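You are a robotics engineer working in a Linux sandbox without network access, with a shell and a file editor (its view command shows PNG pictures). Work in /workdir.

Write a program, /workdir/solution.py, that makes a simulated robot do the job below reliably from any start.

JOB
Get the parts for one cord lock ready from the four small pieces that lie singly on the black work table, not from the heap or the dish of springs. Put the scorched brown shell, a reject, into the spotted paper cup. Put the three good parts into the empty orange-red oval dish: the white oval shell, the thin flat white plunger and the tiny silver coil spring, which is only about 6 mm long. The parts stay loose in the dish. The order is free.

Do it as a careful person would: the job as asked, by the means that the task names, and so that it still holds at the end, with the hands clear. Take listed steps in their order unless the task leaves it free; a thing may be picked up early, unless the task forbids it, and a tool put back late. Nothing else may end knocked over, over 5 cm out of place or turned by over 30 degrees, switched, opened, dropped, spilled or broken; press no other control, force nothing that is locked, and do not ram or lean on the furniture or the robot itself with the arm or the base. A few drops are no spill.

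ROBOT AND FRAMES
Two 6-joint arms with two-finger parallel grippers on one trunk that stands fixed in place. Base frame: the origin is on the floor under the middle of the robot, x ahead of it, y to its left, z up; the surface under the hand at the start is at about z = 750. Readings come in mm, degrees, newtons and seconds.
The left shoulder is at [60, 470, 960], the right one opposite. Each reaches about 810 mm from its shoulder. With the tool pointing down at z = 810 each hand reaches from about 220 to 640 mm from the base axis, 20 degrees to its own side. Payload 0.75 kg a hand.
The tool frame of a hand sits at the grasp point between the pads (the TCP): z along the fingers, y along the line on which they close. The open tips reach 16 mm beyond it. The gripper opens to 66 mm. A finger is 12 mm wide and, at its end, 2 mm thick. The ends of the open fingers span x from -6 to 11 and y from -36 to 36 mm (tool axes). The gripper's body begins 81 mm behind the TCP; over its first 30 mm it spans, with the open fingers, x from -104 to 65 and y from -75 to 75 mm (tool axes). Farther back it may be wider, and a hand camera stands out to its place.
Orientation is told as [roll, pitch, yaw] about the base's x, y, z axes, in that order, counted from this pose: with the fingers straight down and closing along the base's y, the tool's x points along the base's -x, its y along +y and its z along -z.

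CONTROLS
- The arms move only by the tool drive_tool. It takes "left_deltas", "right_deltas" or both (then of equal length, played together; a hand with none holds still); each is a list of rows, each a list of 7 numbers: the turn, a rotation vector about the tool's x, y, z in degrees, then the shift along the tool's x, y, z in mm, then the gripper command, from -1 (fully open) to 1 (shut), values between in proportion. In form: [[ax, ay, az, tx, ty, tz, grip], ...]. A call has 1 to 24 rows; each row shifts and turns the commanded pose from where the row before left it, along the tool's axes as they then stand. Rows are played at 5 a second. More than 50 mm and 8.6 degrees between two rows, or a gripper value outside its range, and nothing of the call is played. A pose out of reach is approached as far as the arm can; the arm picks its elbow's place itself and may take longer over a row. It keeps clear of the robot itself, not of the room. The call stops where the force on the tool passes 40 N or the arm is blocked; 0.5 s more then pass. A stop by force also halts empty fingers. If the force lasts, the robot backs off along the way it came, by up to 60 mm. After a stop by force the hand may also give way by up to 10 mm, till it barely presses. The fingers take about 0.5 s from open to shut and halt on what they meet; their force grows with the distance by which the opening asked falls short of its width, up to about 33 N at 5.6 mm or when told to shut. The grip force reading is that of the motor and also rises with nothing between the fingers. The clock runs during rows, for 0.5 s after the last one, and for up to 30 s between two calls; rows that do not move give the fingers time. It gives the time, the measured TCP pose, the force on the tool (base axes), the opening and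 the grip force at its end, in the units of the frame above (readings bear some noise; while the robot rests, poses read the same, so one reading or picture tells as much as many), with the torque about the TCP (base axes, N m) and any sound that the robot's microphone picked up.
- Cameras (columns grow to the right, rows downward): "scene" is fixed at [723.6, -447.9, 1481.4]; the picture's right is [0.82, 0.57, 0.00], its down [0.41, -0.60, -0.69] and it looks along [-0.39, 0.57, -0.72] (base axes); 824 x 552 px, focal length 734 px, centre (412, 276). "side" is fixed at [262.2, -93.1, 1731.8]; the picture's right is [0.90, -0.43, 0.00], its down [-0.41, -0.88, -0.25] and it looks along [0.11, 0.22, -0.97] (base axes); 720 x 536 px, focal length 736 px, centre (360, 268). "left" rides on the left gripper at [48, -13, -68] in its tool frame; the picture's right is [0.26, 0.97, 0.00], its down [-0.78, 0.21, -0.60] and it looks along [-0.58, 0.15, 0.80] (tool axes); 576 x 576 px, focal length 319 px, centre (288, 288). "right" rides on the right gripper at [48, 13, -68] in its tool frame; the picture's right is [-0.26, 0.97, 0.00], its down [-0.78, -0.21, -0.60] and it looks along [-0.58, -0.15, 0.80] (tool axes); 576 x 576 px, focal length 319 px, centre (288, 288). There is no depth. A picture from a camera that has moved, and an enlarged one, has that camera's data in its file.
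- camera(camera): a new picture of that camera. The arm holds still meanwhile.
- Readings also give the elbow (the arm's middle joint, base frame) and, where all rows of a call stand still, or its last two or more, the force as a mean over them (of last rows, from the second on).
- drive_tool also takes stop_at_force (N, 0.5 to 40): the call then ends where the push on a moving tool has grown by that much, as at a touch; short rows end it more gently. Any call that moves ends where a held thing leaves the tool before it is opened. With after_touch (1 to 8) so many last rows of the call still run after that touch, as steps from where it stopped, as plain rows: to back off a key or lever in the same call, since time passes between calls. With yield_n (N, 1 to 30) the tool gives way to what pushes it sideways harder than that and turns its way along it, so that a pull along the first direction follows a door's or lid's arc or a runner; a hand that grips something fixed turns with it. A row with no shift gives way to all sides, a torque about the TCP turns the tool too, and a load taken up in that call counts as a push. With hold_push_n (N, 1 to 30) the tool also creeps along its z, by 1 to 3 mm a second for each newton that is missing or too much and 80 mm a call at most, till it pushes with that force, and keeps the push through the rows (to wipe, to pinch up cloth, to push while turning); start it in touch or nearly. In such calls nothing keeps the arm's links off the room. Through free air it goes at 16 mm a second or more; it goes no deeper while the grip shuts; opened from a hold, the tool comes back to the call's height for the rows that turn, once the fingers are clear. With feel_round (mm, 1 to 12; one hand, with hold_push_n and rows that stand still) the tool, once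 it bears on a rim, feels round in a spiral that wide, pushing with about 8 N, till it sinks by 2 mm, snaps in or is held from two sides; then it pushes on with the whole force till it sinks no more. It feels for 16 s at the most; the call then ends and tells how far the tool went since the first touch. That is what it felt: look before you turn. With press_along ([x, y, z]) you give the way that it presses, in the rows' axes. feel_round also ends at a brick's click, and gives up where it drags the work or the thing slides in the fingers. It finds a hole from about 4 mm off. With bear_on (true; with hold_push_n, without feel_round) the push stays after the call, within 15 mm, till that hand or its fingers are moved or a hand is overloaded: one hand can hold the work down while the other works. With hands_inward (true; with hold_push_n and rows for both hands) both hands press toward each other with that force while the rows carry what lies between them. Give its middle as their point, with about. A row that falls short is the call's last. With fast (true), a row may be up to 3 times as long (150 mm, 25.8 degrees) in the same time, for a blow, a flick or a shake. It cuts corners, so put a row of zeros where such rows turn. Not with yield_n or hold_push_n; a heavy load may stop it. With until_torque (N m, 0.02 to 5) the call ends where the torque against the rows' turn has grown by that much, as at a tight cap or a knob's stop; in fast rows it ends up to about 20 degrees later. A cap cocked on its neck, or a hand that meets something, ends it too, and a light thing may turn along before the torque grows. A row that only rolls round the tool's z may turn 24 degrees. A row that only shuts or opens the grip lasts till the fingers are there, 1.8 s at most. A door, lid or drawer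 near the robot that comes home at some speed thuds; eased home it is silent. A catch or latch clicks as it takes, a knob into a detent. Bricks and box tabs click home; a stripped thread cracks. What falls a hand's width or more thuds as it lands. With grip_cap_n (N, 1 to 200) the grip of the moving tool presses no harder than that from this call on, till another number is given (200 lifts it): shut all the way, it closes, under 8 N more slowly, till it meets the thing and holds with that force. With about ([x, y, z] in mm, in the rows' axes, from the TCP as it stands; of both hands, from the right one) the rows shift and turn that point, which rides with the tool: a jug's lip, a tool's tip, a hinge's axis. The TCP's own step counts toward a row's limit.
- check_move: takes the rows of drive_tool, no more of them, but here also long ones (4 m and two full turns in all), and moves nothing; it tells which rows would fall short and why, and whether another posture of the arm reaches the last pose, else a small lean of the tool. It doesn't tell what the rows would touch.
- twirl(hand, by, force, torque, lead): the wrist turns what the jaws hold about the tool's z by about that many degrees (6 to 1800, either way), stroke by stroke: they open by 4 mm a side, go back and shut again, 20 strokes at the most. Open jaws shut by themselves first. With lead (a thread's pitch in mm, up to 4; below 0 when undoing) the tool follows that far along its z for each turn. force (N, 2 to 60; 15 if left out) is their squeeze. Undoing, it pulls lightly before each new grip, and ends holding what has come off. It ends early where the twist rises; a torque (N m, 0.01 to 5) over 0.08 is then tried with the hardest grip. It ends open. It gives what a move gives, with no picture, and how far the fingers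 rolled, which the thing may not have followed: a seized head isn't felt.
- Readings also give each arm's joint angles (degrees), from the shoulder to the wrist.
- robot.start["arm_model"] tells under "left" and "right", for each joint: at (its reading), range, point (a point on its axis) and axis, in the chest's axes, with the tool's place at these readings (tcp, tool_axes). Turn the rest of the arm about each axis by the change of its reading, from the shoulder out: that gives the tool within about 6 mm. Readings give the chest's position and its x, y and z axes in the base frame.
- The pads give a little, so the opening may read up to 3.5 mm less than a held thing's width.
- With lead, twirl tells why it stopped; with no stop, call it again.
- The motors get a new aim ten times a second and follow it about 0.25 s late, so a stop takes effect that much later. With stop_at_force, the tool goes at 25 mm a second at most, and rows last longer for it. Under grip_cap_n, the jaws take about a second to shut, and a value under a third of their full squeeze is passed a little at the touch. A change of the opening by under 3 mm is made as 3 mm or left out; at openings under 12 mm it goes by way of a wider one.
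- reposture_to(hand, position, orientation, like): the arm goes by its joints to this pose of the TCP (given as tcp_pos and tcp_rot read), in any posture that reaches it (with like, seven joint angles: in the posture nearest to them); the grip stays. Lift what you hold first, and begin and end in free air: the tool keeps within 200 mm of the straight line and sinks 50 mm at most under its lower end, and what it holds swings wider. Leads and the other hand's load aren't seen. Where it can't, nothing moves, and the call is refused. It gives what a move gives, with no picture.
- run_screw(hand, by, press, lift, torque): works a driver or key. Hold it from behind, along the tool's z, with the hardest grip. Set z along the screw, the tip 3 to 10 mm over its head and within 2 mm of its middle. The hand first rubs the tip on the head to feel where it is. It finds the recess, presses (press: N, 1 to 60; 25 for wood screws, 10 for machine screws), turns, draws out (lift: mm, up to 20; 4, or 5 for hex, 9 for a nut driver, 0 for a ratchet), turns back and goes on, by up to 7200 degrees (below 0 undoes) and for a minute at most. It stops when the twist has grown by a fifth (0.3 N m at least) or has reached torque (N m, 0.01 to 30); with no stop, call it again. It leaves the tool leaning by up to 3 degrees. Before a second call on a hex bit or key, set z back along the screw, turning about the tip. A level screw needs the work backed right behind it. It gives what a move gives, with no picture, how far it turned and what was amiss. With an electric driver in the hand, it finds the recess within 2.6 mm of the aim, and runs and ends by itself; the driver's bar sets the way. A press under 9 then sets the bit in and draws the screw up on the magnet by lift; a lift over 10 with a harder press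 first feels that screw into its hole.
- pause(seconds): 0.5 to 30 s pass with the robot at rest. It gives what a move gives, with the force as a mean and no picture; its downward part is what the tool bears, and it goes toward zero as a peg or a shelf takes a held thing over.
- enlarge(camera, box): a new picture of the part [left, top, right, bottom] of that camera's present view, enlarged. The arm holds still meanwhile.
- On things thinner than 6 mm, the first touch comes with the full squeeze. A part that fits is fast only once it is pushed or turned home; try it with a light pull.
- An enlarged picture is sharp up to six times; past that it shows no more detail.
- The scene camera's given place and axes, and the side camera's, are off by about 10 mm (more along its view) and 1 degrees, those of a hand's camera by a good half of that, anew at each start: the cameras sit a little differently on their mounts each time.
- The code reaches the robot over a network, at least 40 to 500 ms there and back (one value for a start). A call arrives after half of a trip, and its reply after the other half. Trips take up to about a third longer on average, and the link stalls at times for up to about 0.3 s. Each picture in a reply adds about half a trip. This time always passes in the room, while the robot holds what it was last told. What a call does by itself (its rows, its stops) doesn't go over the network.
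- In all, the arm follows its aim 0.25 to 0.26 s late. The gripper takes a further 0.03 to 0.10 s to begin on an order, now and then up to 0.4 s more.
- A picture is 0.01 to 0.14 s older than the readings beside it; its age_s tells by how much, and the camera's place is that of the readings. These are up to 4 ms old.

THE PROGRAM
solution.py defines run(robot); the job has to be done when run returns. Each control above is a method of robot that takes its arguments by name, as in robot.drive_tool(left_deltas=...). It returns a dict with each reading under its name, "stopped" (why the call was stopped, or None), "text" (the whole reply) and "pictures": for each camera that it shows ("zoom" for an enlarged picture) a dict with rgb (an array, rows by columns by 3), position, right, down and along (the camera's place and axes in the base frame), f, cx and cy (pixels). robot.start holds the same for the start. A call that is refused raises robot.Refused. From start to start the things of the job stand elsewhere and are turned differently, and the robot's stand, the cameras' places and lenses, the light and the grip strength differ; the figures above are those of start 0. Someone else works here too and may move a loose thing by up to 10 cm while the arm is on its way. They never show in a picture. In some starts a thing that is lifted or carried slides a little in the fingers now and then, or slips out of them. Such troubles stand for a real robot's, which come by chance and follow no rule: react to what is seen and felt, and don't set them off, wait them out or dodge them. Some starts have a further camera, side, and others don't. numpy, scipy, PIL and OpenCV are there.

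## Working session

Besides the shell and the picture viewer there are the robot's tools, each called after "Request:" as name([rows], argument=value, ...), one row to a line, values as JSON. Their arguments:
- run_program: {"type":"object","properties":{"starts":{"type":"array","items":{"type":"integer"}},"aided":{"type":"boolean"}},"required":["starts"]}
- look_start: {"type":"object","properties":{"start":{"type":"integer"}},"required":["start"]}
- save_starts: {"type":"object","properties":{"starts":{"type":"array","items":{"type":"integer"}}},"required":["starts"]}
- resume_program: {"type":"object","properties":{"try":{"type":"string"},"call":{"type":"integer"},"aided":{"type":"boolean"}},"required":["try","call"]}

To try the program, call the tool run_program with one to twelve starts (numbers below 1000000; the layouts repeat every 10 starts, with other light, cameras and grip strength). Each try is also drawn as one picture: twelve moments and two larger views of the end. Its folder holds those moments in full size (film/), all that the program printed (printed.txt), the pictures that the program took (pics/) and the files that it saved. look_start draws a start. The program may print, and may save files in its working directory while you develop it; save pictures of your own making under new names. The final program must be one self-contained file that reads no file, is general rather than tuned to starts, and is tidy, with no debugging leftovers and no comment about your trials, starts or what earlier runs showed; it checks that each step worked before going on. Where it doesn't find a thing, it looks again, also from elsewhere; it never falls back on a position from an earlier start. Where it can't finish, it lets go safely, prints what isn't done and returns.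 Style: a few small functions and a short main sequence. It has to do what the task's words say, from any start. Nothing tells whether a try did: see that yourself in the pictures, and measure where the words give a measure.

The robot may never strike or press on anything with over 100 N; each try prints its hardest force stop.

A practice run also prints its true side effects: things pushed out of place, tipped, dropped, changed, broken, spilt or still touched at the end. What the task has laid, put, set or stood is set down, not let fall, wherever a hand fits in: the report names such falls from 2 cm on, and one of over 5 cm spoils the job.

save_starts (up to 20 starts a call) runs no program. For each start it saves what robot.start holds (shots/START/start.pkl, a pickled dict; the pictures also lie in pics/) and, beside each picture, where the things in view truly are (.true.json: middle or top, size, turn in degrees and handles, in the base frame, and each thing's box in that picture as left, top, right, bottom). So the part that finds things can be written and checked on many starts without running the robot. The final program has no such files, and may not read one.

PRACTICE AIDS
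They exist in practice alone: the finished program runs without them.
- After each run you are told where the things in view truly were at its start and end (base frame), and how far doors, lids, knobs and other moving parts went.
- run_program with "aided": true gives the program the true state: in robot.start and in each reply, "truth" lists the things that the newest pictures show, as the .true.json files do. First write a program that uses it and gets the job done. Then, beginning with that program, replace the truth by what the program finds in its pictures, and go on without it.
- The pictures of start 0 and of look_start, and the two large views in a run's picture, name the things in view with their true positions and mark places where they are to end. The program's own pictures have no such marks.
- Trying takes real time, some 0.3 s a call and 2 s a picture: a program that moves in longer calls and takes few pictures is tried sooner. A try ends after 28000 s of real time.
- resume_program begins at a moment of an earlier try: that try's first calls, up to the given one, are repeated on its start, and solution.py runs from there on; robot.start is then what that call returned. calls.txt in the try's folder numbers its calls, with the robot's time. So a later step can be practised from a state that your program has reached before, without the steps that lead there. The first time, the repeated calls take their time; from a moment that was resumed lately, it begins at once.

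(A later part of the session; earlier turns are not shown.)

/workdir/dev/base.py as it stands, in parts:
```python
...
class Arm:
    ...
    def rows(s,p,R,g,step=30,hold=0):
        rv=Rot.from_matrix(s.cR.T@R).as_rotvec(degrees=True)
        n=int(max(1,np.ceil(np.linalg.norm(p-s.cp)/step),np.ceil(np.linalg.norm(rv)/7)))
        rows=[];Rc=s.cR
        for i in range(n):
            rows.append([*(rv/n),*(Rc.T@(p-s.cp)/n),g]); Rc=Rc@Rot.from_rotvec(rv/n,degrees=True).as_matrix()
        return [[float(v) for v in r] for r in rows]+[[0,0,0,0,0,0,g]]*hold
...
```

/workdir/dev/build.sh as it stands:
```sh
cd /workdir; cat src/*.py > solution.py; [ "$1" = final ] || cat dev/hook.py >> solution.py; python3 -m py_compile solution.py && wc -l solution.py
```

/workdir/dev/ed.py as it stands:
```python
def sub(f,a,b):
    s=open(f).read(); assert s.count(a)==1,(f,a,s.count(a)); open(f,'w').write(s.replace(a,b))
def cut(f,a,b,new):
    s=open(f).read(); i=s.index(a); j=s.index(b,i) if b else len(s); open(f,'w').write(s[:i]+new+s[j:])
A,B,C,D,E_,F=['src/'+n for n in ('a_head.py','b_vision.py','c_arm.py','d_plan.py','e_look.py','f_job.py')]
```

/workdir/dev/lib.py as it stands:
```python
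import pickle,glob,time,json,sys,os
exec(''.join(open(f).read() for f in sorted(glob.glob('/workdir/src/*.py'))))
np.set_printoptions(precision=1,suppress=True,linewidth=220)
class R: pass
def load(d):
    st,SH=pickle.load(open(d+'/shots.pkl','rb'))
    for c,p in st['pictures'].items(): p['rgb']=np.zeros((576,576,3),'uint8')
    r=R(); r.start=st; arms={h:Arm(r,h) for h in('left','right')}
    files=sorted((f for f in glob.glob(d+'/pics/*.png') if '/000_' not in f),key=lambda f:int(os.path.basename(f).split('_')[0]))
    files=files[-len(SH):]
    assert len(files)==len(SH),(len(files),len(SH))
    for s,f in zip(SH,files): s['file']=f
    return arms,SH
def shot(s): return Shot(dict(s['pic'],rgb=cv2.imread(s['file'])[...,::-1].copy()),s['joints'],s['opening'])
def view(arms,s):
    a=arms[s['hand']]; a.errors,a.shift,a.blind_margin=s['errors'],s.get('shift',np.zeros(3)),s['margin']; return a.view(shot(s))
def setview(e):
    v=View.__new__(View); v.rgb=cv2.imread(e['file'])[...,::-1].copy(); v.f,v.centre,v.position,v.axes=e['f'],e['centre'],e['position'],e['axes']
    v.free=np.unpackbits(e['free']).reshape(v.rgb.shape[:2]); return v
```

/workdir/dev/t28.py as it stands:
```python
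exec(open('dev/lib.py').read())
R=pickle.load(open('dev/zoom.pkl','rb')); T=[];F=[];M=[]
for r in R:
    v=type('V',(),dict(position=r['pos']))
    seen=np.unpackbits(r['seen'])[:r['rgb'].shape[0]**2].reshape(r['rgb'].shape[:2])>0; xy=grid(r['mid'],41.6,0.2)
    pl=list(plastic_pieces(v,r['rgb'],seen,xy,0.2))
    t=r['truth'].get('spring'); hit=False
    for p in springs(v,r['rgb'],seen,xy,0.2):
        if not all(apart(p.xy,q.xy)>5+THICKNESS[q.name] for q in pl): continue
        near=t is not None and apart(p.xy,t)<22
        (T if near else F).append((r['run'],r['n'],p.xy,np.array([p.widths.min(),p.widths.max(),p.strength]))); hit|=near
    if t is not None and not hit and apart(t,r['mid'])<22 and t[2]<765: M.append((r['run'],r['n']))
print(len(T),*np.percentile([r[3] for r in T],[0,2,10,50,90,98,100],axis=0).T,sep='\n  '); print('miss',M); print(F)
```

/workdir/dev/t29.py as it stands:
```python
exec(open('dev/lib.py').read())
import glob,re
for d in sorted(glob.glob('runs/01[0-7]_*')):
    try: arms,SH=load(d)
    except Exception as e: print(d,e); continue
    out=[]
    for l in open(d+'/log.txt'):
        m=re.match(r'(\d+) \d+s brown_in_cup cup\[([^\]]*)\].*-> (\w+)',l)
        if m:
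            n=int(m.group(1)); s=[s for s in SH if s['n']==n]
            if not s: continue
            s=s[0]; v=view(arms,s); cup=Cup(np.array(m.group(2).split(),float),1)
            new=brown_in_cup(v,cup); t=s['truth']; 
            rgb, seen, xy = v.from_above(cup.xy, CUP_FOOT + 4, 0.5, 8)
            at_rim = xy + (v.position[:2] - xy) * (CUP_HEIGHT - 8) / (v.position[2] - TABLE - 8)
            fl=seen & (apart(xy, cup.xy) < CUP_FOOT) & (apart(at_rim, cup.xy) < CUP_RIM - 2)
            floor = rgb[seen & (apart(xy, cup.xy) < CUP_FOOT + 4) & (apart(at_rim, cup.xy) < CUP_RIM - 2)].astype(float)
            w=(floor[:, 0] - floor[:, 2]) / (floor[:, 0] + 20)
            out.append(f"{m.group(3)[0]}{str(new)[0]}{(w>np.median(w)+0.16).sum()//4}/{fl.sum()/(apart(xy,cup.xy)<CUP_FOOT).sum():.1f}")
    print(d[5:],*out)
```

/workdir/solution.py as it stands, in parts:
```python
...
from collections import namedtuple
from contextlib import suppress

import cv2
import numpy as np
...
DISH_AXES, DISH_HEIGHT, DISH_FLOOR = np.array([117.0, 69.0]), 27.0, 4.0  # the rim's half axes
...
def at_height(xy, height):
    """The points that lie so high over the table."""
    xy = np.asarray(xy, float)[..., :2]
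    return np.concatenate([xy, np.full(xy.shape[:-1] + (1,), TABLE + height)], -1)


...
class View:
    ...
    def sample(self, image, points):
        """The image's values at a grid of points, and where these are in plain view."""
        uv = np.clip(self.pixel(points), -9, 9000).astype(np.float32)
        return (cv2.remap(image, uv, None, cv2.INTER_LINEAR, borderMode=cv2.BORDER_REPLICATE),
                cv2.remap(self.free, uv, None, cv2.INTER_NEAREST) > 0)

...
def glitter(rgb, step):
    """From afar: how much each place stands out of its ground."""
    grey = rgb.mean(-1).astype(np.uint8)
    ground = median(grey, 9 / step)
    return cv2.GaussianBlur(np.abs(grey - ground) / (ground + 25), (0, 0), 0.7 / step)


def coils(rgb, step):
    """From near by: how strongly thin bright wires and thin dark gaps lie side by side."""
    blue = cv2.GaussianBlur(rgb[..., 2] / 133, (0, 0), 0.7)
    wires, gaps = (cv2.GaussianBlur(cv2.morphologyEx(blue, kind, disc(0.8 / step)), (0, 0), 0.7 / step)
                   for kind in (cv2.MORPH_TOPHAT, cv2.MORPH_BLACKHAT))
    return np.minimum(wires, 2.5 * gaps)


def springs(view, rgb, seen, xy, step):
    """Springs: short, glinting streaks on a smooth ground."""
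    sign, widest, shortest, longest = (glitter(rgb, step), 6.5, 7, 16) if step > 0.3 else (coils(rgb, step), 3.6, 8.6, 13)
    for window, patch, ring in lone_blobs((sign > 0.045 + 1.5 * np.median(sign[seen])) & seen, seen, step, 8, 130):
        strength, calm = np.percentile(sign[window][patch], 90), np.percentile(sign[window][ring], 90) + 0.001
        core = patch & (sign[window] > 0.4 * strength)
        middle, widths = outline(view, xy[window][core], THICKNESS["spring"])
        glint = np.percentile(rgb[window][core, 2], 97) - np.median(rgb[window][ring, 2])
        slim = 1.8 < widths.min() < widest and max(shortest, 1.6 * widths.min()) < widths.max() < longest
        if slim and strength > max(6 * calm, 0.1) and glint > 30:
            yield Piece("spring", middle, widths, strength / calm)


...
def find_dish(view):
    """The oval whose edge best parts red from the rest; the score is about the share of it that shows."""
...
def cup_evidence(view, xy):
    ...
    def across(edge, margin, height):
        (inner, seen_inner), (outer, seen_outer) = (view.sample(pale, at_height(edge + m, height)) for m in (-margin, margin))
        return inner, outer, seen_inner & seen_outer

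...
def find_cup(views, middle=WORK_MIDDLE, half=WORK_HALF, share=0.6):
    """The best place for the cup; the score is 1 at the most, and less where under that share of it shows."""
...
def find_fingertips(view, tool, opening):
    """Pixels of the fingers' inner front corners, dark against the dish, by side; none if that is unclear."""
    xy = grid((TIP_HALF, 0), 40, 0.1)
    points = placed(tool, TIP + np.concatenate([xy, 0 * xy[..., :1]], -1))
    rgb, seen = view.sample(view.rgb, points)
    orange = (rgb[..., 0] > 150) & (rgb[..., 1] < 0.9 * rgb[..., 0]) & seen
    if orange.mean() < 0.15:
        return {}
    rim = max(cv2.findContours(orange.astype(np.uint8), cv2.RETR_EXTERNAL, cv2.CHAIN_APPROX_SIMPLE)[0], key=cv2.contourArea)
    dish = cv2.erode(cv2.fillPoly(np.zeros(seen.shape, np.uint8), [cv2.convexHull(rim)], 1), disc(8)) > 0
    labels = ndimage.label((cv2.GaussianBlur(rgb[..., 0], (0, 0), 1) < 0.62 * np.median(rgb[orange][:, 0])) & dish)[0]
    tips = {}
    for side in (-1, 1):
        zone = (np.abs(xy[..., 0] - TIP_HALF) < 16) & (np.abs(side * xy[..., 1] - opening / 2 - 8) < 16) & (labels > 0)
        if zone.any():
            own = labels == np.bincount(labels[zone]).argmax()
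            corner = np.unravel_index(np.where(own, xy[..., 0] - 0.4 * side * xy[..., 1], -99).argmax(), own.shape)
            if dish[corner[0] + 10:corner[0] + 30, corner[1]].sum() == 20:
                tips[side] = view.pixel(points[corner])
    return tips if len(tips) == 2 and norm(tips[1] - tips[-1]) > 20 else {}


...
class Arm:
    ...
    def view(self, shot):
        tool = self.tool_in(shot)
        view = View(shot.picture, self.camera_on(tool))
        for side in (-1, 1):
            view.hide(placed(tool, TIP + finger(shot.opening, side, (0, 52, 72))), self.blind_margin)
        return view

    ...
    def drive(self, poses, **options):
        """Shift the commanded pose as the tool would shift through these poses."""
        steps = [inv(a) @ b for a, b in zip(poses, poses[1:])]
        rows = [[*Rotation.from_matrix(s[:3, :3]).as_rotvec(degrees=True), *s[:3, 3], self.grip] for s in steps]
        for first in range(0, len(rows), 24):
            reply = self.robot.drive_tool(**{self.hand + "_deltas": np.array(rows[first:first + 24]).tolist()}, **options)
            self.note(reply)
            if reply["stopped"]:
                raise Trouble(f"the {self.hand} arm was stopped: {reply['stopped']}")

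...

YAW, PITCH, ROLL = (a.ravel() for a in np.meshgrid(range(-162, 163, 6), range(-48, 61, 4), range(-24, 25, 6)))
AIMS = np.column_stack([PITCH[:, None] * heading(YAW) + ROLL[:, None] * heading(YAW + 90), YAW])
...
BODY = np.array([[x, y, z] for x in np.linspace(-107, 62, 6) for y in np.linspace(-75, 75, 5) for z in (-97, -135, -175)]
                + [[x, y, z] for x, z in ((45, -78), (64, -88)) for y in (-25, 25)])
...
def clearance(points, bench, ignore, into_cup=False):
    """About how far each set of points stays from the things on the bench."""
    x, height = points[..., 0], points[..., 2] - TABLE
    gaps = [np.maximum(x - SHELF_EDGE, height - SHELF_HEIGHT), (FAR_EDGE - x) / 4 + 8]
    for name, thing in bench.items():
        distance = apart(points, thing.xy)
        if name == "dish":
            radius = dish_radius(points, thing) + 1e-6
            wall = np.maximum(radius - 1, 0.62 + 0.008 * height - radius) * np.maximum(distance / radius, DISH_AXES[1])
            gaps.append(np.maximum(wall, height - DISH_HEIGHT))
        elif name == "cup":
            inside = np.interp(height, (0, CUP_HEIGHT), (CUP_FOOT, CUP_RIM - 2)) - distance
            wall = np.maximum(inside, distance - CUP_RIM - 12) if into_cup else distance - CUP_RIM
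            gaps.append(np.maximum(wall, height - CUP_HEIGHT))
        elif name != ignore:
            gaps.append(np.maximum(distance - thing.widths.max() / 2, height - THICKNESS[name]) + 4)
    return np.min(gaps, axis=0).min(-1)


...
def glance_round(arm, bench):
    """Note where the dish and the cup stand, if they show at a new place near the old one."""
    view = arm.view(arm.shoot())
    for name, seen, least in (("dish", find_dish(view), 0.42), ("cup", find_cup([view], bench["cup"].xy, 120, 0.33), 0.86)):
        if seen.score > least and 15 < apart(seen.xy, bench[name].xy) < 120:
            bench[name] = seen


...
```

```bash
cd /workdir; for n in 216 283 330 425 495 526 760; do sed -n ${n}p solution.py; done; python3 - <<'E'
exec(open('dev/ed.py').read())
sub(B,"""    sign, widest, shortest, longest = (glitter(rgb, step), 6.5, 7, 16) if step > 0.3 else (coils(rgb, step), 3.6, 8.6, 13)
""","""    measure, widest, shortest, longest = (glitter, 6.5, 7, 16) if step > 0.3 else (coils, 3.6, 8.6, 13)
    sign = measure(rgb, step)
""")
sub(B,"""        (inner, seen_inner), (outer, seen_outer) = (view.sample(pale, at_height(edge + m, height)) for m in (-margin, margin))
""","""        inner, seen_inner = view.sample(pale, at_height(edge - margin, height))
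        outer, seen_outer = view.sample(pale, at_height(edge + margin, height))
""")
sub(B,"""    rim = max(cv2.findContours(orange.astype(np.uint8), cv2.RETR_EXTERNAL, cv2.CHAIN_APPROX_SIMPLE)[0], key=cv2.contourArea)
""","""    contours = cv2.findContours(orange.astype(np.uint8), cv2.RETR_EXTERNAL, cv2.CHAIN_APPROX_SIMPLE)[0]
    rim = max(contours, key=cv2.contourArea)
""")
sub(C,"""        rows = [[*Rotation.from_matrix(s[:3, :3]).as_rotvec(degrees=True), *s[:3, 3], self.grip] for s in steps]
        for first in range(0, len(rows), 24):
            reply = self.robot.drive_tool(**{self.hand + "_deltas": np.array(rows[first:first + 24]).tolist()}, **options)
""","""        rows = np.array([[*Rotation.from_matrix(s[:3, :3]).as_rotvec(degrees=True), *s[:3, 3], self.grip]
                         for s in steps]).tolist()
        for first in range(0, len(rows), 24):
            reply = self.robot.drive_tool(**{self.hand + "_deltas": rows[first:first + 24]}, **options)
""")
sub(D,"""    \"\"\"The cost to the arm of each attitude; infinite where it falls short, or its wrist would be straight or wound up.\"\"\"""",
"""    \"\"\"The cost to the arm of each attitude; infinite where it falls short, or its wrist is straight or wound up.\"\"\"""")
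sub(D,"""YAW, PITCH, ROLL = (a.ravel()""","""# All attitudes on offer; a plan takes the one that costs least.
YAW, PITCH, ROLL = (a.ravel()""")
sub(D,"""            wall = np.maximum(radius - 1, 0.62 + 0.008 * height - radius) * np.maximum(distance / radius, DISH_AXES[1])
""","""            rim_distance = np.maximum(distance / radius, DISH_AXES[1])
            wall = np.maximum(radius - 1, 0.62 + 0.008 * height - radius) * rim_distance
""")
sub(E_,"""    for name, seen, least in (("dish", find_dish(view), 0.42), ("cup", find_cup([view], bench["cup"].xy, 120, 0.33), 0.86)):
""","""    dish, cup = find_dish(view), find_cup([view], bench["cup"].xy, 120, 0.33)
    for name, seen, least in (("dish", dish, 0.42), ("cup", cup, 0.86)):
""")
E
sh dev/build.sh final; awk 'length>120{print FILENAME": "FNR": "length}' solution.py; python3 dev/t28.py | tail -4; python3 dev/t29.py | tail -3; grep -n '#' solution.py | cut -c1-150
```

```text
    sign, widest, shortest, longest = (glitter(rgb, step), 6.5, 7, 16) if step > 0.3 else (coils(rgb, step), 3.6, 8.6, 13)
        (inner, seen_inner), (outer, seen_outer) = (view.sample(pale, at_height(edge + m, height)) for m in (-margin, margin))
    rim = max(cv2.findContours(orange.astype(np.uint8), cv2.RETR_EXTERNAL, cv2.CHAIN_APPROX_SIMPLE)[0], key=cv2.contourArea)
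            reply = self.robot.drive_tool(**{self.hand + "_deltas": np.array(rows[first:first + 24]).tolist()}, **options)
BODY = np.array([[x, y, z] for x in np.linspace(-107, 62, 6) for y in np.linspace(-75, 75, 5) for z in (-97, -135, -175)]
    """The cost to the arm of each attitude; infinite where it falls short, or its wrist would be straight or wound up."""
    for name, seen, least in (("dish", find_dish(view), 0.42), ("cup", find_cup([view], bench["cup"].xy, 120, 0.33), 0.86)):
938 solution.py
solution.py: 500: 121
  [ 9.3  9.4  9.9 10.5 10.9 11.1 12.5]
  [ 6.2 13.7 17.5 30.9 56.7 75.  81.4]
miss [('012_start32', 505)]
[]
runs/015_start59 'left'
016_start59 FF0/0.6 TF0/0.3
017_start59 FF0/0.6 FF0/0.5 FF0/0.4 FF0/0.6 FF0/0.5 FF0/0.4 FF0/0.6 FF0/0.5 TF0/0.3
18:WORK_MIDDLE, WORK_HALF = np.array([440.0, 50.0]), 300.0  # the square of the table that is searched
19:SHELF_EDGE, SHELF_HEIGHT, FAR_EDGE = 172.0, 83.0, 700.0  # the arms' own stand, and where the lamp begins
22:DISH_AXES, DISH_HEIGHT, DISH_FLOOR = np.array([117.0, 69.0]), 27.0, 4.0  # the rim's half axes
23:CUP_RIM, CUP_FOOT, CUP_HEIGHT = 36.0, 25.5, 75.0  # rim and foot as radii
26:DOWN = np.diag([-1.0, 1.0, -1.0])  # the tool's axes with the fingers straight down
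27:TIP = np.array([3.0, 0.0, 16.0])  # the point between the finger ends, in the tool's axes
30:CARRY_HEIGHT, OVER_CUP, TRAVEL_HEIGHT, CUP_SIGHT = 44.0, 102.0, 115.0, 160.0  # of the fingertips over the table
33:Piece = namedtuple("Piece", "name xy widths strength")  # widths: one for each of BEARINGS
44:# ---------------------------------------------------------------- geometry
98:# ---------------------------------------------------------------- seeing
291:        rim &= wall_shows | (outer < np.log(235))  # against something white the rim does not show
347:# ---------------------------------------------------------------- the arms
358:        self.tried = []  # the plans of its grasps so far
493:# ---------------------------------------------------------------- choosing how to hold the hand
495:# All attitudes on offer; a plan takes the one that costs least.
617:# ---------------------------------------------------------------- looking round
620:SURVEY = (  # for the left arm: x and y of the place looked at, its distance from the fingertips, the yaw
796:# ---------------------------------------------------------------- the job
869:    mild = min(44 / (norm(plan.aim[:2]) + 1), 1)  # leaning more, the camera would see the cup edge-on
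931:        for _ in range(2):  # the second round makes sure that everything has stayed in place
```

```bash
cd /workdir; python3 - <<'E'
exec(open('dev/ed.py').read())
sub(D,"""BODY = np.array([[x, y, z] for x in np.linspace(-107, 62, 6) for y in np.linspace(-75, 75, 5) for z in (-97, -135, -175)]
                + [[x, y, z] for x, z in ((45, -78), (64, -88)) for y in (-25, 25)])
""","""BODY = np.array([*product(np.linspace(-107, 62, 6), np.linspace(-75, 75, 5), (-97, -135, -175)),
                 *((x, y, z) for x, z in ((45, -78), (64, -88)) for y in (-25, 25))])
""")
sub(A,"from contextlib import suppress\n","from contextlib import suppress\nfrom itertools import product\n")
E
sh dev/build.sh final; python3 -c "
import solution as s; print(s.BODY.shape)"; cp solution.py dev/final_a.py; tail -5 solution.py
```

```text
939 solution.py
(94, 3)
        print(f"Giving up: {trouble}.")
    for arm in arms:
        with suppress(Trouble, robot.Refused):
            arm.park()
    print("Not in place: " + ", ".join(undone) if undone else "All four pieces are in place.")
```

Request:
run_program(starts=[1100,1211,1322,1433,1544,1655,1766,1877,1988,2099])

```text
start 1100: the program ran to its end; ended at 501 s after 371 calls; force stops 1, the hardest at 40 N; side effects: none; picture: runs/021_start1100/film.png
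truly, at the start (base frame, mm): scorched reject shell middle [550.0, 30.0, 754.0], turned 90.0 degrees; spotted paper cup middle [600.0, 116.0, 788.0], turned -15.0 degrees; cord lock shell middle [370.0, 120.0, 754.0], turned 180.0 degrees; orange dish middle [426.0, -56.0, 763.0], turned -89.0 degrees; cord lock plunger middle [290.0, -110.0, 752.0], turned 0.0 degrees; bench scale tare button middle [534.0, -185.0, 769.0], slid to -0.0 (shut 0.0, open 2.0); bench scale middle [620.0, -130.0, 759.0], turned -90.0 degrees; parts scoop middle [598.0, -262.0, 771.0], turned 180.0 degrees
truly, at the end (base frame, mm): scorched reject shell middle [600.0, 113.0, 758.0], turned 150.0 degrees; spotted paper cup middle [599.0, 116.0, 788.0], turned -13.0 degrees; cord lock shell middle [419.0, -11.0, 758.0], turned 157.0 degrees; orange dish middle [426.0, -55.0, 763.0], turned -88.0 degrees; cord lock plunger middle [425.0, -93.0, 756.0], turned 0.0 degrees; small spring middle [421.0, -51.0, 755.0], turned 36.0 degrees; spring stock bag middle [572.0, -445.0, 761.0]; shell stock bag middle [569.0, -552.0, 766.0]; bench scale tare button middle [534.0, -185.0, 769.0], slid to -0.0 (shut 0.0, open 2.0); parts scoop middle [598.0, -262.0, 771.0], turned 180.0 degrees; plastic tub middle [605.0, -650.0, 793.0], turned 90.0 degrees
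truly, parts that move: bench scale tare button slides from 0 (shut) to 2 (open) mm: -0 at the start, -0 to -0 on the way, -0 at the end; work lamp switch slides from 0 (shut) to 2 (open) mm: -0 at the start, -0 to -0 on the way, -0 at the end
With the spring: the right arm was stopped: stopped in row 2 (right hand): the force on the tool passed its limit at 40 N (the readings are from after the stop); the commanded pose is now the measured one.
All four pieces are in place.

start 1211: the program ran to its end; ended at 345 s after 313 calls; force stops 0; side effects: none; picture: runs/021_start1211/film.png
truly, at the start (base frame, mm): scorched reject shell middle [500.0, 80.0, 754.0], turned 90.0 degrees; spotted paper cup middle [436.0, 232.0, 788.0], turned 27.0 degrees; cord lock shell middle [320.0, 170.0, 754.0], turned 180.0 degrees; orange dish middle [338.0, -74.0, 763.0], turned 82.0 degrees; cord lock plunger middle [240.0, -60.0, 752.0], turned 0.0 degrees; bench scale tare button middle [484.0, -135.0, 769.0], slid to -0.0 (shut 0.0, open 2.0); bench scale middle [570.0, -80.0, 759.0], turned -90.0 degrees; parts scoop middle [548.0, -212.0, 771.0], turned 180.0 degrees; spring stock bag middle [522.0, -395.0, 761.0]; work lamp middle [730.0, 61.0, 978.0], turned 0.0 degrees
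truly, at the end (base frame, mm): scorched reject shell middle [430.0, 244.0, 758.0], turned 86.0 degrees; spotted paper cup middle [433.0, 233.0, 788.0], turned 26.0 degrees; cord lock shell middle [344.0, -35.0, 758.0], turned 172.0 degrees; orange dish middle [339.0, -71.0, 763.0], turned 82.0 degrees; cord lock plunger middle [332.0, -112.0, 756.0], turned 1.0 degrees; small spring middle [341.0, -73.0, 755.0], turned 38.0 degrees; spring stock bag middle [522.0, -395.0, 761.0]; shell stock bag middle [519.0, -502.0, 766.0]; plastic tub middle [555.0, -600.0, 793.0], turned 90.0 degrees; parts scoop middle [548.0, -212.0, 771.0], turned 180.0 degrees; bench scale tare button middle [484.0, -135.0, 769.0], slid to -0.0 (shut 0.0, open 2.0); clear cup middle [655.0, -415.0, 785.0], turned 90.0 degrees; cord lock plunger middle [630.0, -576.0, 752.0], turned 50.0 degrees
truly, parts that move: bench scale tare button slides from 0 (shut) to 2 (open) mm: -0 at the start, -0 to -0 on the way, -0 at the end; work lamp switch slides from 0 (shut) to 2 (open) mm: -0 at the start, -0 to -0 on the way, -0 at the end
With the spring: the spring is not in the fingers.
All four pieces are in place.

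start 1322: the program ran to its end; ended at 549 s after 348 calls; force stops 0; side effects: none; picture: runs/021_start1322/film.png
truly, at the start (base frame, mm): scorched reject shell middle [500.0, 130.0, 754.0], turned 90.0 degrees; spotted paper cup middle [429.0, 149.0, 788.0], turned -114.0 degrees; cord lock shell middle [320.0, 220.0, 754.0], turned -180.0 degrees; orange dish middle [327.0, -42.0, 763.0], turned 91.0 degrees; cord lock plunger middle [240.0, -10.0, 752.0], turned 0.0 degrees; bench scale tare button middle [484.0, -85.0, 769.0], slid to -0.0 (shut 0.0, open 2.0); bench scale middle [570.0, -30.0, 759.0], turned -90.0 degrees; parts scoop middle [548.0, -162.0, 771.0], turned -180.0 degrees; work lamp middle [730.0, 111.0, 978.0], turned 0.0 degrees; spring stock bag middle [522.0, -345.0, 761.0]
truly, at the end (base frame, mm): scorched reject shell middle [423.0, 151.0, 758.0], turned 138.0 degrees; spotted paper cup middle [428.0, 150.0, 788.0], turned -113.0 degrees; cord lock shell middle [324.0, 5.0, 758.0], turned 180.0 degrees; orange dish middle [328.0, -40.0, 763.0], turned 91.0 degrees; cord lock plunger middle [328.0, -80.0, 756.0], turned -8.0 degrees; small spring middle [322.0, -42.0, 755.0], turned 87.0 degrees; shell stock bag middle [519.0, -451.0, 766.0]; spring stock bag middle [522.0, -345.0, 761.0]; plastic tub middle [555.0, -550.0, 793.0], turned 90.0 degrees; lid middle [280.0, -750.0, 809.0], turned 90.0 degrees; lidded box middle [280.0, -750.0, 780.0], turned 90.0 degrees; clear cup middle [655.0, -365.0, 785.0], turned 90.0 degrees; cord lock plunger middle [630.0, -526.0, 752.0], turned 50.0 degrees; parts scoop middle [548.0, -162.0, 771.0], turned -180.0 degrees; cord lock plunger middle [635.0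, -566.0, 752.0], turned 70.0 degrees; bench scale tare button middle [484.0, -85.0, 769.0], slid to -0.0 (shut 0.0, open 2.0)
truly, parts that move: bench scale tare button slides from 0 (shut) to 2 (open) mm: -0 at the start, -0 to -0 on the way, -0 at the end; work lamp switch slides from 0 (shut) to 2 (open) mm: -0 at the start, -0 to -0 on the way, -0 at the end
With the reject: the reject does not show where it was.
With the reject: the reject does not show where it was.
All four pieces are in place.

start 1433: the program ran to its end; ended at 311 s after 285 calls; force stops 0; side effects: none; picture: runs/021_start1433/film.png
truly, at the start (base frame, mm): scorched reject shell middle [500.0, 80.0, 754.0], turned 90.0 degrees; spotted paper cup middle [579.0, 196.0, 788.0], turned -171.0 degrees; cord lock shell middle [320.0, 170.0, 754.0], turned -180.0 degrees; orange dish middle [380.0, -20.0, 763.0], turned 90.0 degrees; cord lock plunger middle [240.0, -60.0, 752.0], turned 0.0 degrees; bench scale tare button middle [484.0, -135.0, 769.0], slid to -0.0 (shut 0.0, open 2.0); bench scale middle [570.0, -80.0, 759.0], turned -90.0 degrees; parts scoop middle [548.0, -212.0, 771.0], turned -180.0 degrees; work lamp middle [730.0, 61.0, 978.0], turned 0.0 degrees
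truly, at the end (base frame, mm): scorched reject shell middle [582.0, 194.0, 758.0], turned -23.0 degrees; spotted paper cup middle [579.0, 196.0, 788.0], turned -171.0 degrees; cord lock shell middle [375.0, 20.0, 758.0], turned 174.0 degrees; orange dish middle [379.0, -21.0, 763.0], turned 90.0 degrees; cord lock plunger middle [378.0, -58.0, 756.0], turned 1.0 degrees; small spring middle [376.0, -27.0, 755.0], turned 91.0 degrees; spring stock bag middle [522.0, -395.0, 761.0]; shell stock bag middle [519.0, -501.0, 766.0]; plastic tub middle [555.0, -600.0, 793.0], turned 90.0 degrees; parts scoop middle [548.0, -212.0, 771.0], turned -180.0 degrees; bench scale tare button middle [484.0, -135.0, 769.0], slid to -0.0 (shut 0.0, open 2.0); clear cup middle [655.0, -415.0, 785.0], turned 90.0 degrees; lidded box middle [280.0, -800.0, 780.0], turned 90.0 degrees; cord lock plunger middle [630.0, -576.0, 752.0], turned 50.0 degrees
truly, parts that move: bench scale tare button slides from 0 (shut) to 2 (open) mm: -0 at the start, -0 to -0 on the way, -0 at the end; work lamp switch slides from 0 (shut) to 2 (open) mm: -0 at the start, -0 to -0 on the way, -0 at the end
All four pieces are in place.

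start 1544: the program ran to its end; ended at 297 s after 271 calls; force stops 0; side effects: none; picture: runs/021_start1544/film.png
truly, at the start (base frame, mm): scorched reject shell middle [550.0, 130.0, 754.0], turned 90.0 degrees; spotted paper cup middle [612.0, 272.0, 788.0], turned 82.0 degrees; cord lock shell middle [370.0, 220.0, 754.0], turned -180.0 degrees; orange dish middle [430.0, 30.0, 763.0], turned 90.0 degrees; cord lock plunger middle [290.0, -10.0, 752.0], turned 0.0 degrees; bench scale tare button middle [534.0, -85.0, 769.0], slid to -0.0 (shut 0.0, open 2.0)
truly, at the end (base frame, mm): scorched reject shell middle [610.0, 273.0, 758.0], turned -6.0 degrees; spotted paper cup middle [611.0, 272.0, 788.0], turned 81.0 degrees; cord lock shell middle [430.0, 71.0, 758.0], turned 180.0 degrees; orange dish middle [431.0, 28.0, 763.0], turned 90.0 degrees; cord lock plunger middle [428.0, -9.0, 756.0], turned 7.0 degrees; small spring middle [428.0, 28.0, 755.0], turned 91.0 degrees; shell stock bag middle [569.0, -451.0, 766.0]; spring stock bag middle [572.0, -345.0, 761.0]; lid middle [330.0, -750.0, 809.0], turned 90.0 degrees; plastic tub middle [605.0, -550.0, 793.0], turned 90.0 degrees; lidded box middle [330.0, -750.0, 780.0], turned 90.0 degrees
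truly, parts that move: bench scale tare button slides from 0 (shut) to 2 (open) mm: -0 at the start, -0 to -0 on the way, -0 at the end; work lamp switch slides from 0 (shut) to 2 (open) mm: -0 at the start, -0 to -0 on the way, -0 at the end
All four pieces are in place.

start 1655: the program ran to its end; ended at 287 s after 268 calls; force stops 0; side effects: none; picture: runs/021_start1655/film.png
truly, at the start (base frame, mm): scorched reject shell middle [500.0, 130.0, 754.0], turned 90.0 degrees; spotted paper cup middle [544.0, 250.0, 788.0], turned 152.0 degrees; cord lock shell middle [320.0, 220.0, 754.0], turned 180.0 degrees; orange dish middle [364.0, 36.0, 763.0], turned 90.0 degrees; cord lock plunger middle [240.0, -10.0, 752.0], turned 0.0 degrees; bench scale tare button middle [484.0, -85.0, 769.0], slid to -0.0 (shut 0.0, open 2.0); bench scale middle [570.0, -30.0, 759.0], turned -90.0 degrees; parts scoop middle [548.0, -162.0, 771.0], turned 180.0 degrees
truly, at the end (base frame, mm): scorched reject shell middle [541.0, 246.0, 758.0], turned 90.0 degrees; spotted paper cup middle [542.0, 249.0, 788.0], turned 152.0 degrees; cord lock shell middle [364.0, 74.0, 758.0], turned 179.0 degrees; orange dish middle [364.0, 36.0, 763.0], turned 90.0 degrees; cord lock plunger middle [362.0, -3.0, 756.0], turned 6.0 degrees; small spring middle [362.0, 35.0, 755.0], turned 89.0 degrees; shell stock bag middle [519.0, -452.0, 766.0]; spring stock bag middle [522.0, -345.0, 761.0]; plastic tub middle [555.0, -550.0, 793.0], turned 90.0 degrees; lid middle [280.0, -750.0, 809.0], turned 90.0 degrees; lidded box middle [280.0, -750.0, 780.0], turned 90.0 degrees; clear cup middle [655.0, -365.0, 785.0], turned 90.0 degrees; cord lock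 plunger middle [630.0, -526.0, 752.0], turned 50.0 degrees; parts scoop middle [548.0, -162.0, 771.0], turned 180.0 degrees; bench scale tare button middle [484.0, -85.0, 769.0], slid to -0.0 (shut 0.0, open 2.0)
truly, parts that move: bench scale tare button slides from 0 (shut) to 2 (open) mm: -0 at the start, -0 to -0 on the way, -0 at the end; work lamp switch slides from 0 (shut) to 2 (open) mm: -0 at the start, -0 to -0 on the way, -0 at the end
All four pieces are in place.

start 1766: the program ran to its end; ended at 389 s after 296 calls; force stops 0; side effects: none; picture: runs/021_start1766/film.png
truly, at the start (base frame, mm): scorched reject shell middle [500.0, 80.0, 754.0], turned 90.0 degrees; spotted paper cup middle [524.0, 179.0, 788.0], turned 141.0 degrees; cord lock shell middle [320.0, 170.0, 754.0], turned -180.0 degrees; orange dish middle [380.0, -20.0, 763.0], turned 90.0 degrees; cord lock plunger middle [240.0, -60.0, 752.0], turned 0.0 degrees; bench scale tare button middle [484.0, -135.0, 769.0], slid to -0.0 (shut 0.0, open 2.0); work lamp middle [730.0, 61.0, 978.0], turned 0.0 degrees; bench scale middle [570.0, -80.0, 759.0], turned -90.0 degrees; parts scoop middle [548.0, -212.0, 771.0], turned -180.0 degrees
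truly, at the end (base frame, mm): scorched reject shell middle [521.0, 179.0, 758.0], turned 121.0 degrees; spotted paper cup middle [522.0, 179.0, 788.0], turned 138.0 degrees; cord lock shell middle [378.0, 21.0, 758.0], turned 168.0 degrees; orange dish middle [380.0, -21.0, 763.0], turned 90.0 degrees; cord lock plunger middle [382.0, -55.0, 756.0], turned 0.0 degrees; small spring middle [379.0, -23.0, 755.0], turned 91.0 degrees; spring stock bag middle [522.0, -395.0, 761.0]; shell stock bag middle [519.0, -501.0, 766.0]; plastic tub middle [555.0, -600.0, 793.0], turned 90.0 degrees; parts scoop middle [548.0, -212.0, 771.0], turned -180.0 degrees; bench scale tare button middle [484.0, -135.0, 769.0], slid to -0.0 (shut 0.0, open 2.0); clear cup middle [655.0, -415.0, 785.0], turned 90.0 degrees; cord lock plunger middle [630.0, -576.0, 752.0], turned 50.0 degrees
truly, parts that move: bench scale tare button slides from 0 (shut) to 2 (open) mm: -0 at the start, -0 to -0 on the way, -0 at the end; work lamp switch slides from 0 (shut) to 2 (open) mm: -0 at the start, -0 to -0 on the way, -0 at the end
With the reject: the reject does not show where it was.
All four pieces are in place.

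start 1877: the program ran to its end; ended at 424 s after 336 calls; force stops 0; side effects: none; picture: runs/021_start1877/film.png
truly, at the start (base frame, mm): scorched reject shell middle [550.0, 30.0, 754.0], turned 90.0 degrees; spotted paper cup middle [591.0, 124.0, 788.0], turned 31.0 degrees; cord lock shell middle [370.0, 120.0, 754.0], turned -180.0 degrees; orange dish middle [430.0, -70.0, 763.0], turned 90.0 degrees; cord lock plunger middle [290.0, -110.0, 752.0], turned 0.0 degrees; bench scale tare button middle [534.0, -185.0, 769.0], slid to -0.0 (shut 0.0, open 2.0)
truly, at the end (base frame, mm): scorched reject shell middle [594.0, 120.0, 758.0], turned 152.0 degrees; spotted paper cup middle [591.0, 124.0, 788.0], turned 32.0 degrees; cord lock shell middle [425.0, -29.0, 758.0], turned 150.0 degrees; orange dish middle [430.0, -74.0, 763.0], turned 90.0 degrees; cord lock plunger middle [425.0, -110.0, 756.0], turned -1.0 degrees; small spring middle [424.0, -79.0, 755.0], turned 90.0 degrees; spring stock bag middle [572.0, -445.0, 761.0]; shell stock bag middle [569.0, -551.0, 766.0]; bench scale tare button middle [534.0, -185.0, 769.0], slid to -0.0 (shut 0.0, open 2.0); parts scoop middle [598.0, -262.0, 771.0], turned -180.0 degrees; plastic tub middle [605.0, -650.0, 793.0], turned 90.0 degrees
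truly, parts that move: bench scale tare button slides from 0 (shut) to 2 (open) mm: -0 at the start, -0 to -0 on the way, -0 at the end; work lamp switch slides from 0 (shut) to 2 (open) mm: -0 at the start, -0 to -0 on the way, -0 at the end
All four pieces are in place.

start 1988: the program ran to its end; ended at 314 s after 293 calls; force stops 0; side effects: none; picture: runs/021_start1988/film.png
truly, at the start (base frame, mm): scorched reject shell middle [500.0, 80.0, 754.0], turned 90.0 degrees; spotted paper cup middle [537.0, 211.0, 788.0], turned -54.0 degrees; cord lock shell middle [320.0, 170.0, 754.0], turned 180.0 degrees; orange dish middle [343.0, -5.0, 763.0], turned 86.0 degrees; cord lock plunger middle [240.0, -60.0, 752.0], turned 0.0 degrees; bench scale tare button middle [484.0, -135.0, 769.0], slid to -0.0 (shut 0.0, open 2.0); bench scale middle [570.0, -80.0, 759.0], turned -90.0 degrees; parts scoop middle [548.0, -212.0, 771.0], turned 180.0 degrees; work lamp middle [730.0, 61.0, 978.0], turned 0.0 degrees
truly, at the end (base frame, mm): scorched reject shell middle [532.0, 216.0, 758.0], turned 108.0 degrees; spotted paper cup middle [536.0, 211.0, 788.0], turned -54.0 degrees; cord lock shell middle [342.0, 36.0, 758.0], turned 179.0 degrees; orange dish middle [344.0, -4.0, 763.0], turned 86.0 degrees; cord lock plunger middle [338.0, -42.0, 756.0], turned 1.0 degrees; small spring middle [338.0, -9.0, 755.0], turned 91.0 degrees; spring stock bag middle [522.0, -395.0, 761.0]; shell stock bag middle [519.0, -502.0, 766.0]; plastic tub middle [555.0, -600.0, 793.0], turned 90.0 degrees; parts scoop middle [548.0, -212.0, 771.0], turned 180.0 degrees; bench scale tare button middle [484.0, -135.0, 769.0], slid to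 -0.0 (shut 0.0, open 2.0); clear cup middle [655.0, -415.0, 785.0], turned 90.0 degrees; cord lock plunger middle [630.0, -576.0, 752.0], turned 50.0 degrees
truly, parts that move: bench scale tare button slides from 0 (shut) to 2 (open) mm: -0 at the start, -0 to -0 on the way, -0 at the end; work lamp switch slides from 0 (shut) to 2 (open) mm: -0 at the start, -0 to -0 on the way, -0 at the end
All four pieces are in place.

start 2099: the program ran to its end; ended at 381 s after 328 calls; force stops 0; side effects: none; picture: runs/021_start2099/film.png
truly, at the start (base frame, mm): scorched reject shell middle [550.0, 30.0, 754.0], turned 90.0 degrees; spotted paper cup middle [617.0, 42.0, 788.0], turned -177.0 degrees; cord lock shell middle [370.0, 120.0, 754.0], turned 180.0 degrees; orange dish middle [430.0, -70.0, 763.0], turned 90.0 degrees; cord lock plunger middle [290.0, -110.0, 752.0], turned 0.0 degrees; bench scale tare button middle [534.0, -185.0, 769.0], slid to -0.0 (shut 0.0, open 2.0)
truly, at the end (base frame, mm): scorched reject shell middle [680.0, 26.0, 758.0], turned -48.0 degrees; spotted paper cup middle [680.0, 26.0, 788.0], turned -180.0 degrees; cord lock shell middle [424.0, -28.0, 758.0], turned 149.0 degrees; orange dish middle [430.0, -69.0, 763.0], turned 90.0 degrees; cord lock plunger middle [431.0, -106.0, 756.0], turned 0.0 degrees; small spring middle [428.0, -76.0, 755.0], turned 89.0 degrees; spring stock bag middle [572.0, -445.0, 761.0]; shell stock bag middle [569.0, -552.0, 766.0]; bench scale tare button middle [534.0, -185.0, 769.0], slid to -0.0 (shut 0.0, open 2.0); parts scoop middle [598.0, -262.0, 771.0], turned 180.0 degrees; plastic tub middle [605.0, -650.0, 793.0], turned 90.0 degrees
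truly, parts that move: bench scale tare button slides from 0 (shut) to 2 (open) mm: -0 at the start, -0 to -0 on the way, -0 at the end; work lamp switch slides from 0 (shut) to 2 (open) mm: -0 at the start, -0 to -0 on the way, -0 at the end
With the reject: the left arm was stopped: stopped in row 2 (left hand): the held thing left the tool; the commanded pose is now the measured one.
All four pieces are in place.
```

```bash
cd /workdir; ls runs/021_start1100 runs/021_start1100/film; ls runs/021_start1100/pics | grep png | tr '\n' ' '; echo; ls runs/021_start1211/pics | grep png | tr '\n' ' '; echo;  ls runs/021_start1322/pics | grep png | tr '\n' ' '; echo; ls runs/021_start1766/pics | grep png | tr '\n' ' '; cat dev/sheet.py; cat runs/021_start1100/pics/$(ls runs/021_start1100/pics | grep json | tail -1)
```

```text
runs/021_start1100:
calls.txt
film
film.png
pics
printed.txt
solution.py

runs/021_start1100/film:
00_0s.png
01_25s.png
02_49s.png
03_84s.png
04_106s.png
05_133s.png
06_179s.png
07_222s.png
08_278s.png
09_343s.png
10_425s.png
11_501s.png
000_left.png 000_right.png 000_scene.png 000_side.png 005_right.png 007_right.png 010_right.png 012_right.png 015_right.png 017_right.png 020_right.png 024_zoom.png 029_left.png 032_left.png 034_left.png 037_left.png 039_left.png 042_left.png 044_left.png 048_zoom.png 053_left.png 057_left.png 058_zoom.png 063_zoom.png 087_left.png 109_left.png 110_zoom.png 113_left.png 118_right.png 119_zoom.png 125_zoom.png 147_right.png 170_right.png 171_zoom.png 175_right.png 178_right.png 179_zoom.png 184_zoom.png 203_right.png 207_left.png 208_zoom.png 212_left.png 213_zoom.png 217_zoom.png 242_left.png 264_left.png 265_zoom.png 269_left.png 274_left.png 275_zoom.png 280_zoom.png 330_left.png 333_left.png 334_zoom.png 339_left.png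 340_zoom.png 344_zoom.png 367_left.png 371_left.png 398_left.png 401_left.png 402_zoom.png 405_left.png 406_zoom.png 409_left.png 410_zoom.png 413_left.png 
000_left.png 000_right.png 000_scene.png 000_side.png 004_right.png 007_right.png 009_right.png 011_right.png 014_right.png 016_right.png 019_right.png 023_zoom.png 028_left.png 030_left.png 033_left.png 035_left.png 037_left.png 040_left.png 042_left.png 046_zoom.png 051_left.png 055_left.png 056_zoom.png 061_zoom.png 085_left.png 109_left.png 110_zoom.png 113_left.png 118_right.png 119_zoom.png 125_zoom.png 148_right.png 170_right.png 171_zoom.png 175_right.png 178_right.png 179_zoom.png 184_zoom.png 208_right.png 212_left.png 213_zoom.png 217_left.png 218_zoom.png 222_zoom.png 252_left.png 272_left.png 273_zoom.png 276_left.png 280_left.png 281_zoom.png 285_zoom.png 307_left.png 311_left.png 334_left.png 337_left.png 338_zoom.png 341_left.png 342_zoom.png 345_left.png 346_zoom.png 350_left.png 
000_left.png 000_right.png 000_scene.png 000_side.png 005_right.png 007_right.png 010_right.png 012_right.png 015_right.png 017_right.png 020_right.png 024_zoom.png 029_left.png 032_left.png 035_left.png 037_left.png 040_left.png 042_left.png 045_left.png 049_zoom.png 053_left.png 057_left.png 058_zoom.png 063_zoom.png 086_left.png 108_left.png 109_zoom.png 113_left.png 118_right.png 119_zoom.png 124_zoom.png 148_right.png 171_right.png 172_zoom.png 175_right.png 180_left.png 181_zoom.png 186_zoom.png 208_left.png 230_left.png 231_zoom.png 234_left.png 238_left.png 239_zoom.png 243_zoom.png 284_left.png 287_left.png 288_zoom.png 292_left.png 293_zoom.png 296_left.png 299_left.png 300_zoom.png 304_left.png 305_zoom.png 309_zoom.png 314_left.png 317_left.png 319_zoom.png 322_left.png 323_zoom.png 327_zoom.png 348_left.png 352_left.png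 376_left.png 379_left.png 380_zoom.png 383_left.png 384_zoom.png 387_left.png 388_zoom.png 391_left.png 
000_left.png 000_right.png 000_scene.png 000_side.png 005_right.png 007_right.png 010_right.png 012_right.png 014_right.png 017_right.png 020_right.png 024_zoom.png 029_left.png 032_left.png 034_left.png 037_left.png 039_left.png 042_left.png 044_left.png 048_zoom.png 052_left.png 056_left.png 057_zoom.png 061_zoom.png 084_left.png 108_left.png 109_zoom.png 112_left.png 117_right.png 118_zoom.png 123_zoom.png 147_right.png 168_right.png 169_zoom.png 174_right.png 178_right.png 179_zoom.png 183_zoom.png 208_right.png 231_right.png 232_zoom.png 236_left.png 240_left.png 241_zoom.png 244_left.png 247_left.png 248_zoom.png 251_left.png 252_zoom.png 257_left.png 258_zoom.png 262_zoom.png 291_left.png 294_left.png 318_left.png 322_left.png 323_zoom.png 326_left.png 327_zoom.png 330_left.png 331_zoom.png 334_left.png import sys,cv2,numpy as np,glob,os
def sheet(files,n,size,out='pics/v.png'):
    ims=[]
    for f in files:
        im=cv2.imread(f) if isinstance(f,str) else f
        k=size/max(im.shape[:2]); im=cv2.resize(im,None,fx=k,fy=k,interpolation=cv2.INTER_AREA)
        im=np.pad(im,((0,size-im.shape[0]),(0,size-im.shape[1]),(0,0)))
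        if isinstance(f,str): cv2.putText(im,os.path.basename(f)[:-4],(3,size-5),0,0.45,(0,255,255),1)
        ims.append(im)
    while len(ims)%n: ims.append(ims[0]*0)
    cv2.imwrite(out,np.vstack([np.hstack(ims[i:i+n]) for i in range(0,len(ims),n)]))
if __name__=='__main__': sheet(sys.argv[3:],int(sys.argv[1]),int(sys.argv[2]))
{"position": [583.0, 128.3, 983.2], "right": [-0.7446, -0.6673, 0.0109], "down": [-0.6225, 0.7004, 0.3493], "along": [-0.2408, 0.2533, -0.9369], "f": 319.2, "cx": 288.0, "cy": 288.0, "age_s": 0.115}
```

View /workdir/runs/021_start1100/film.png

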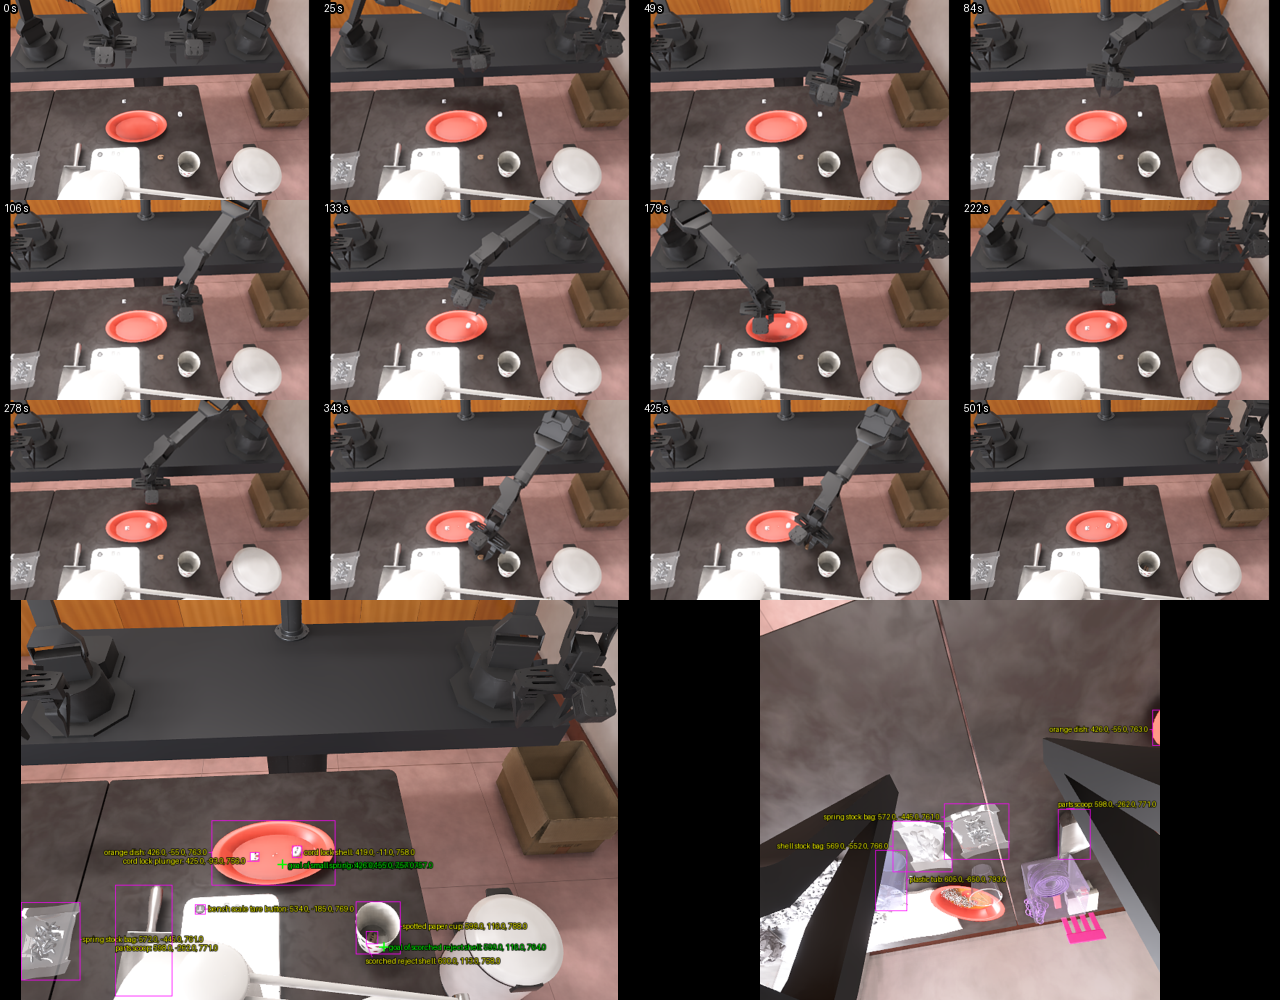

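```bash
cd /workdir; A=runs/021_start1322/pics; B=runs/021_start1766/pics; C=runs/021_start1100/pics; D=runs/021_start1211/pics; python3 dev/sheet.py 6 290 $A/239_zoom.png $A/243_zoom.png $A/288_zoom.png $A/293_zoom.png $A/305_zoom.png $A/309_zoom.png $A/319_zoom.png $A/327_zoom.png $B/240_left.png $B/241_zoom.png $B/252_zoom.png $B/262_zoom.png $C/179_zoom.png $C/184_zoom.png $C/208_zoom.png $C/217_zoom.png $D/179_zoom.png $D/184_zoom.png $D/213_zoom.png $D/222_zoom.png; sed -n 160,182p runs/021_start1100/calls.txt | tr '\n' ';'
```

```text
160 219.0 s drive_tool;161 220.0 s drive_tool;162 221.0 s drive_tool;163 222.0 s drive_tool;164 223.0 s drive_tool;165 224.1 s drive_tool;166 225.2 s drive_tool;167 226.2 s drive_tool;168 227.9 s drive_tool;169 229.5 s drive_tool;170 230.6 s drive_tool;171 232.2 s drive_tool;172 234.2 s drive_tool;173 234.4 s camera;174 238.4 s drive_tool;175 239.6 s drive_tool;176 243.4 s drive_tool;177 243.7 s camera;178 244.4 s enlarge;179 249.6 s drive_tool;180 251.7 s drive_tool;181 251.9 s camera;182 252.6 s enlarge;
```

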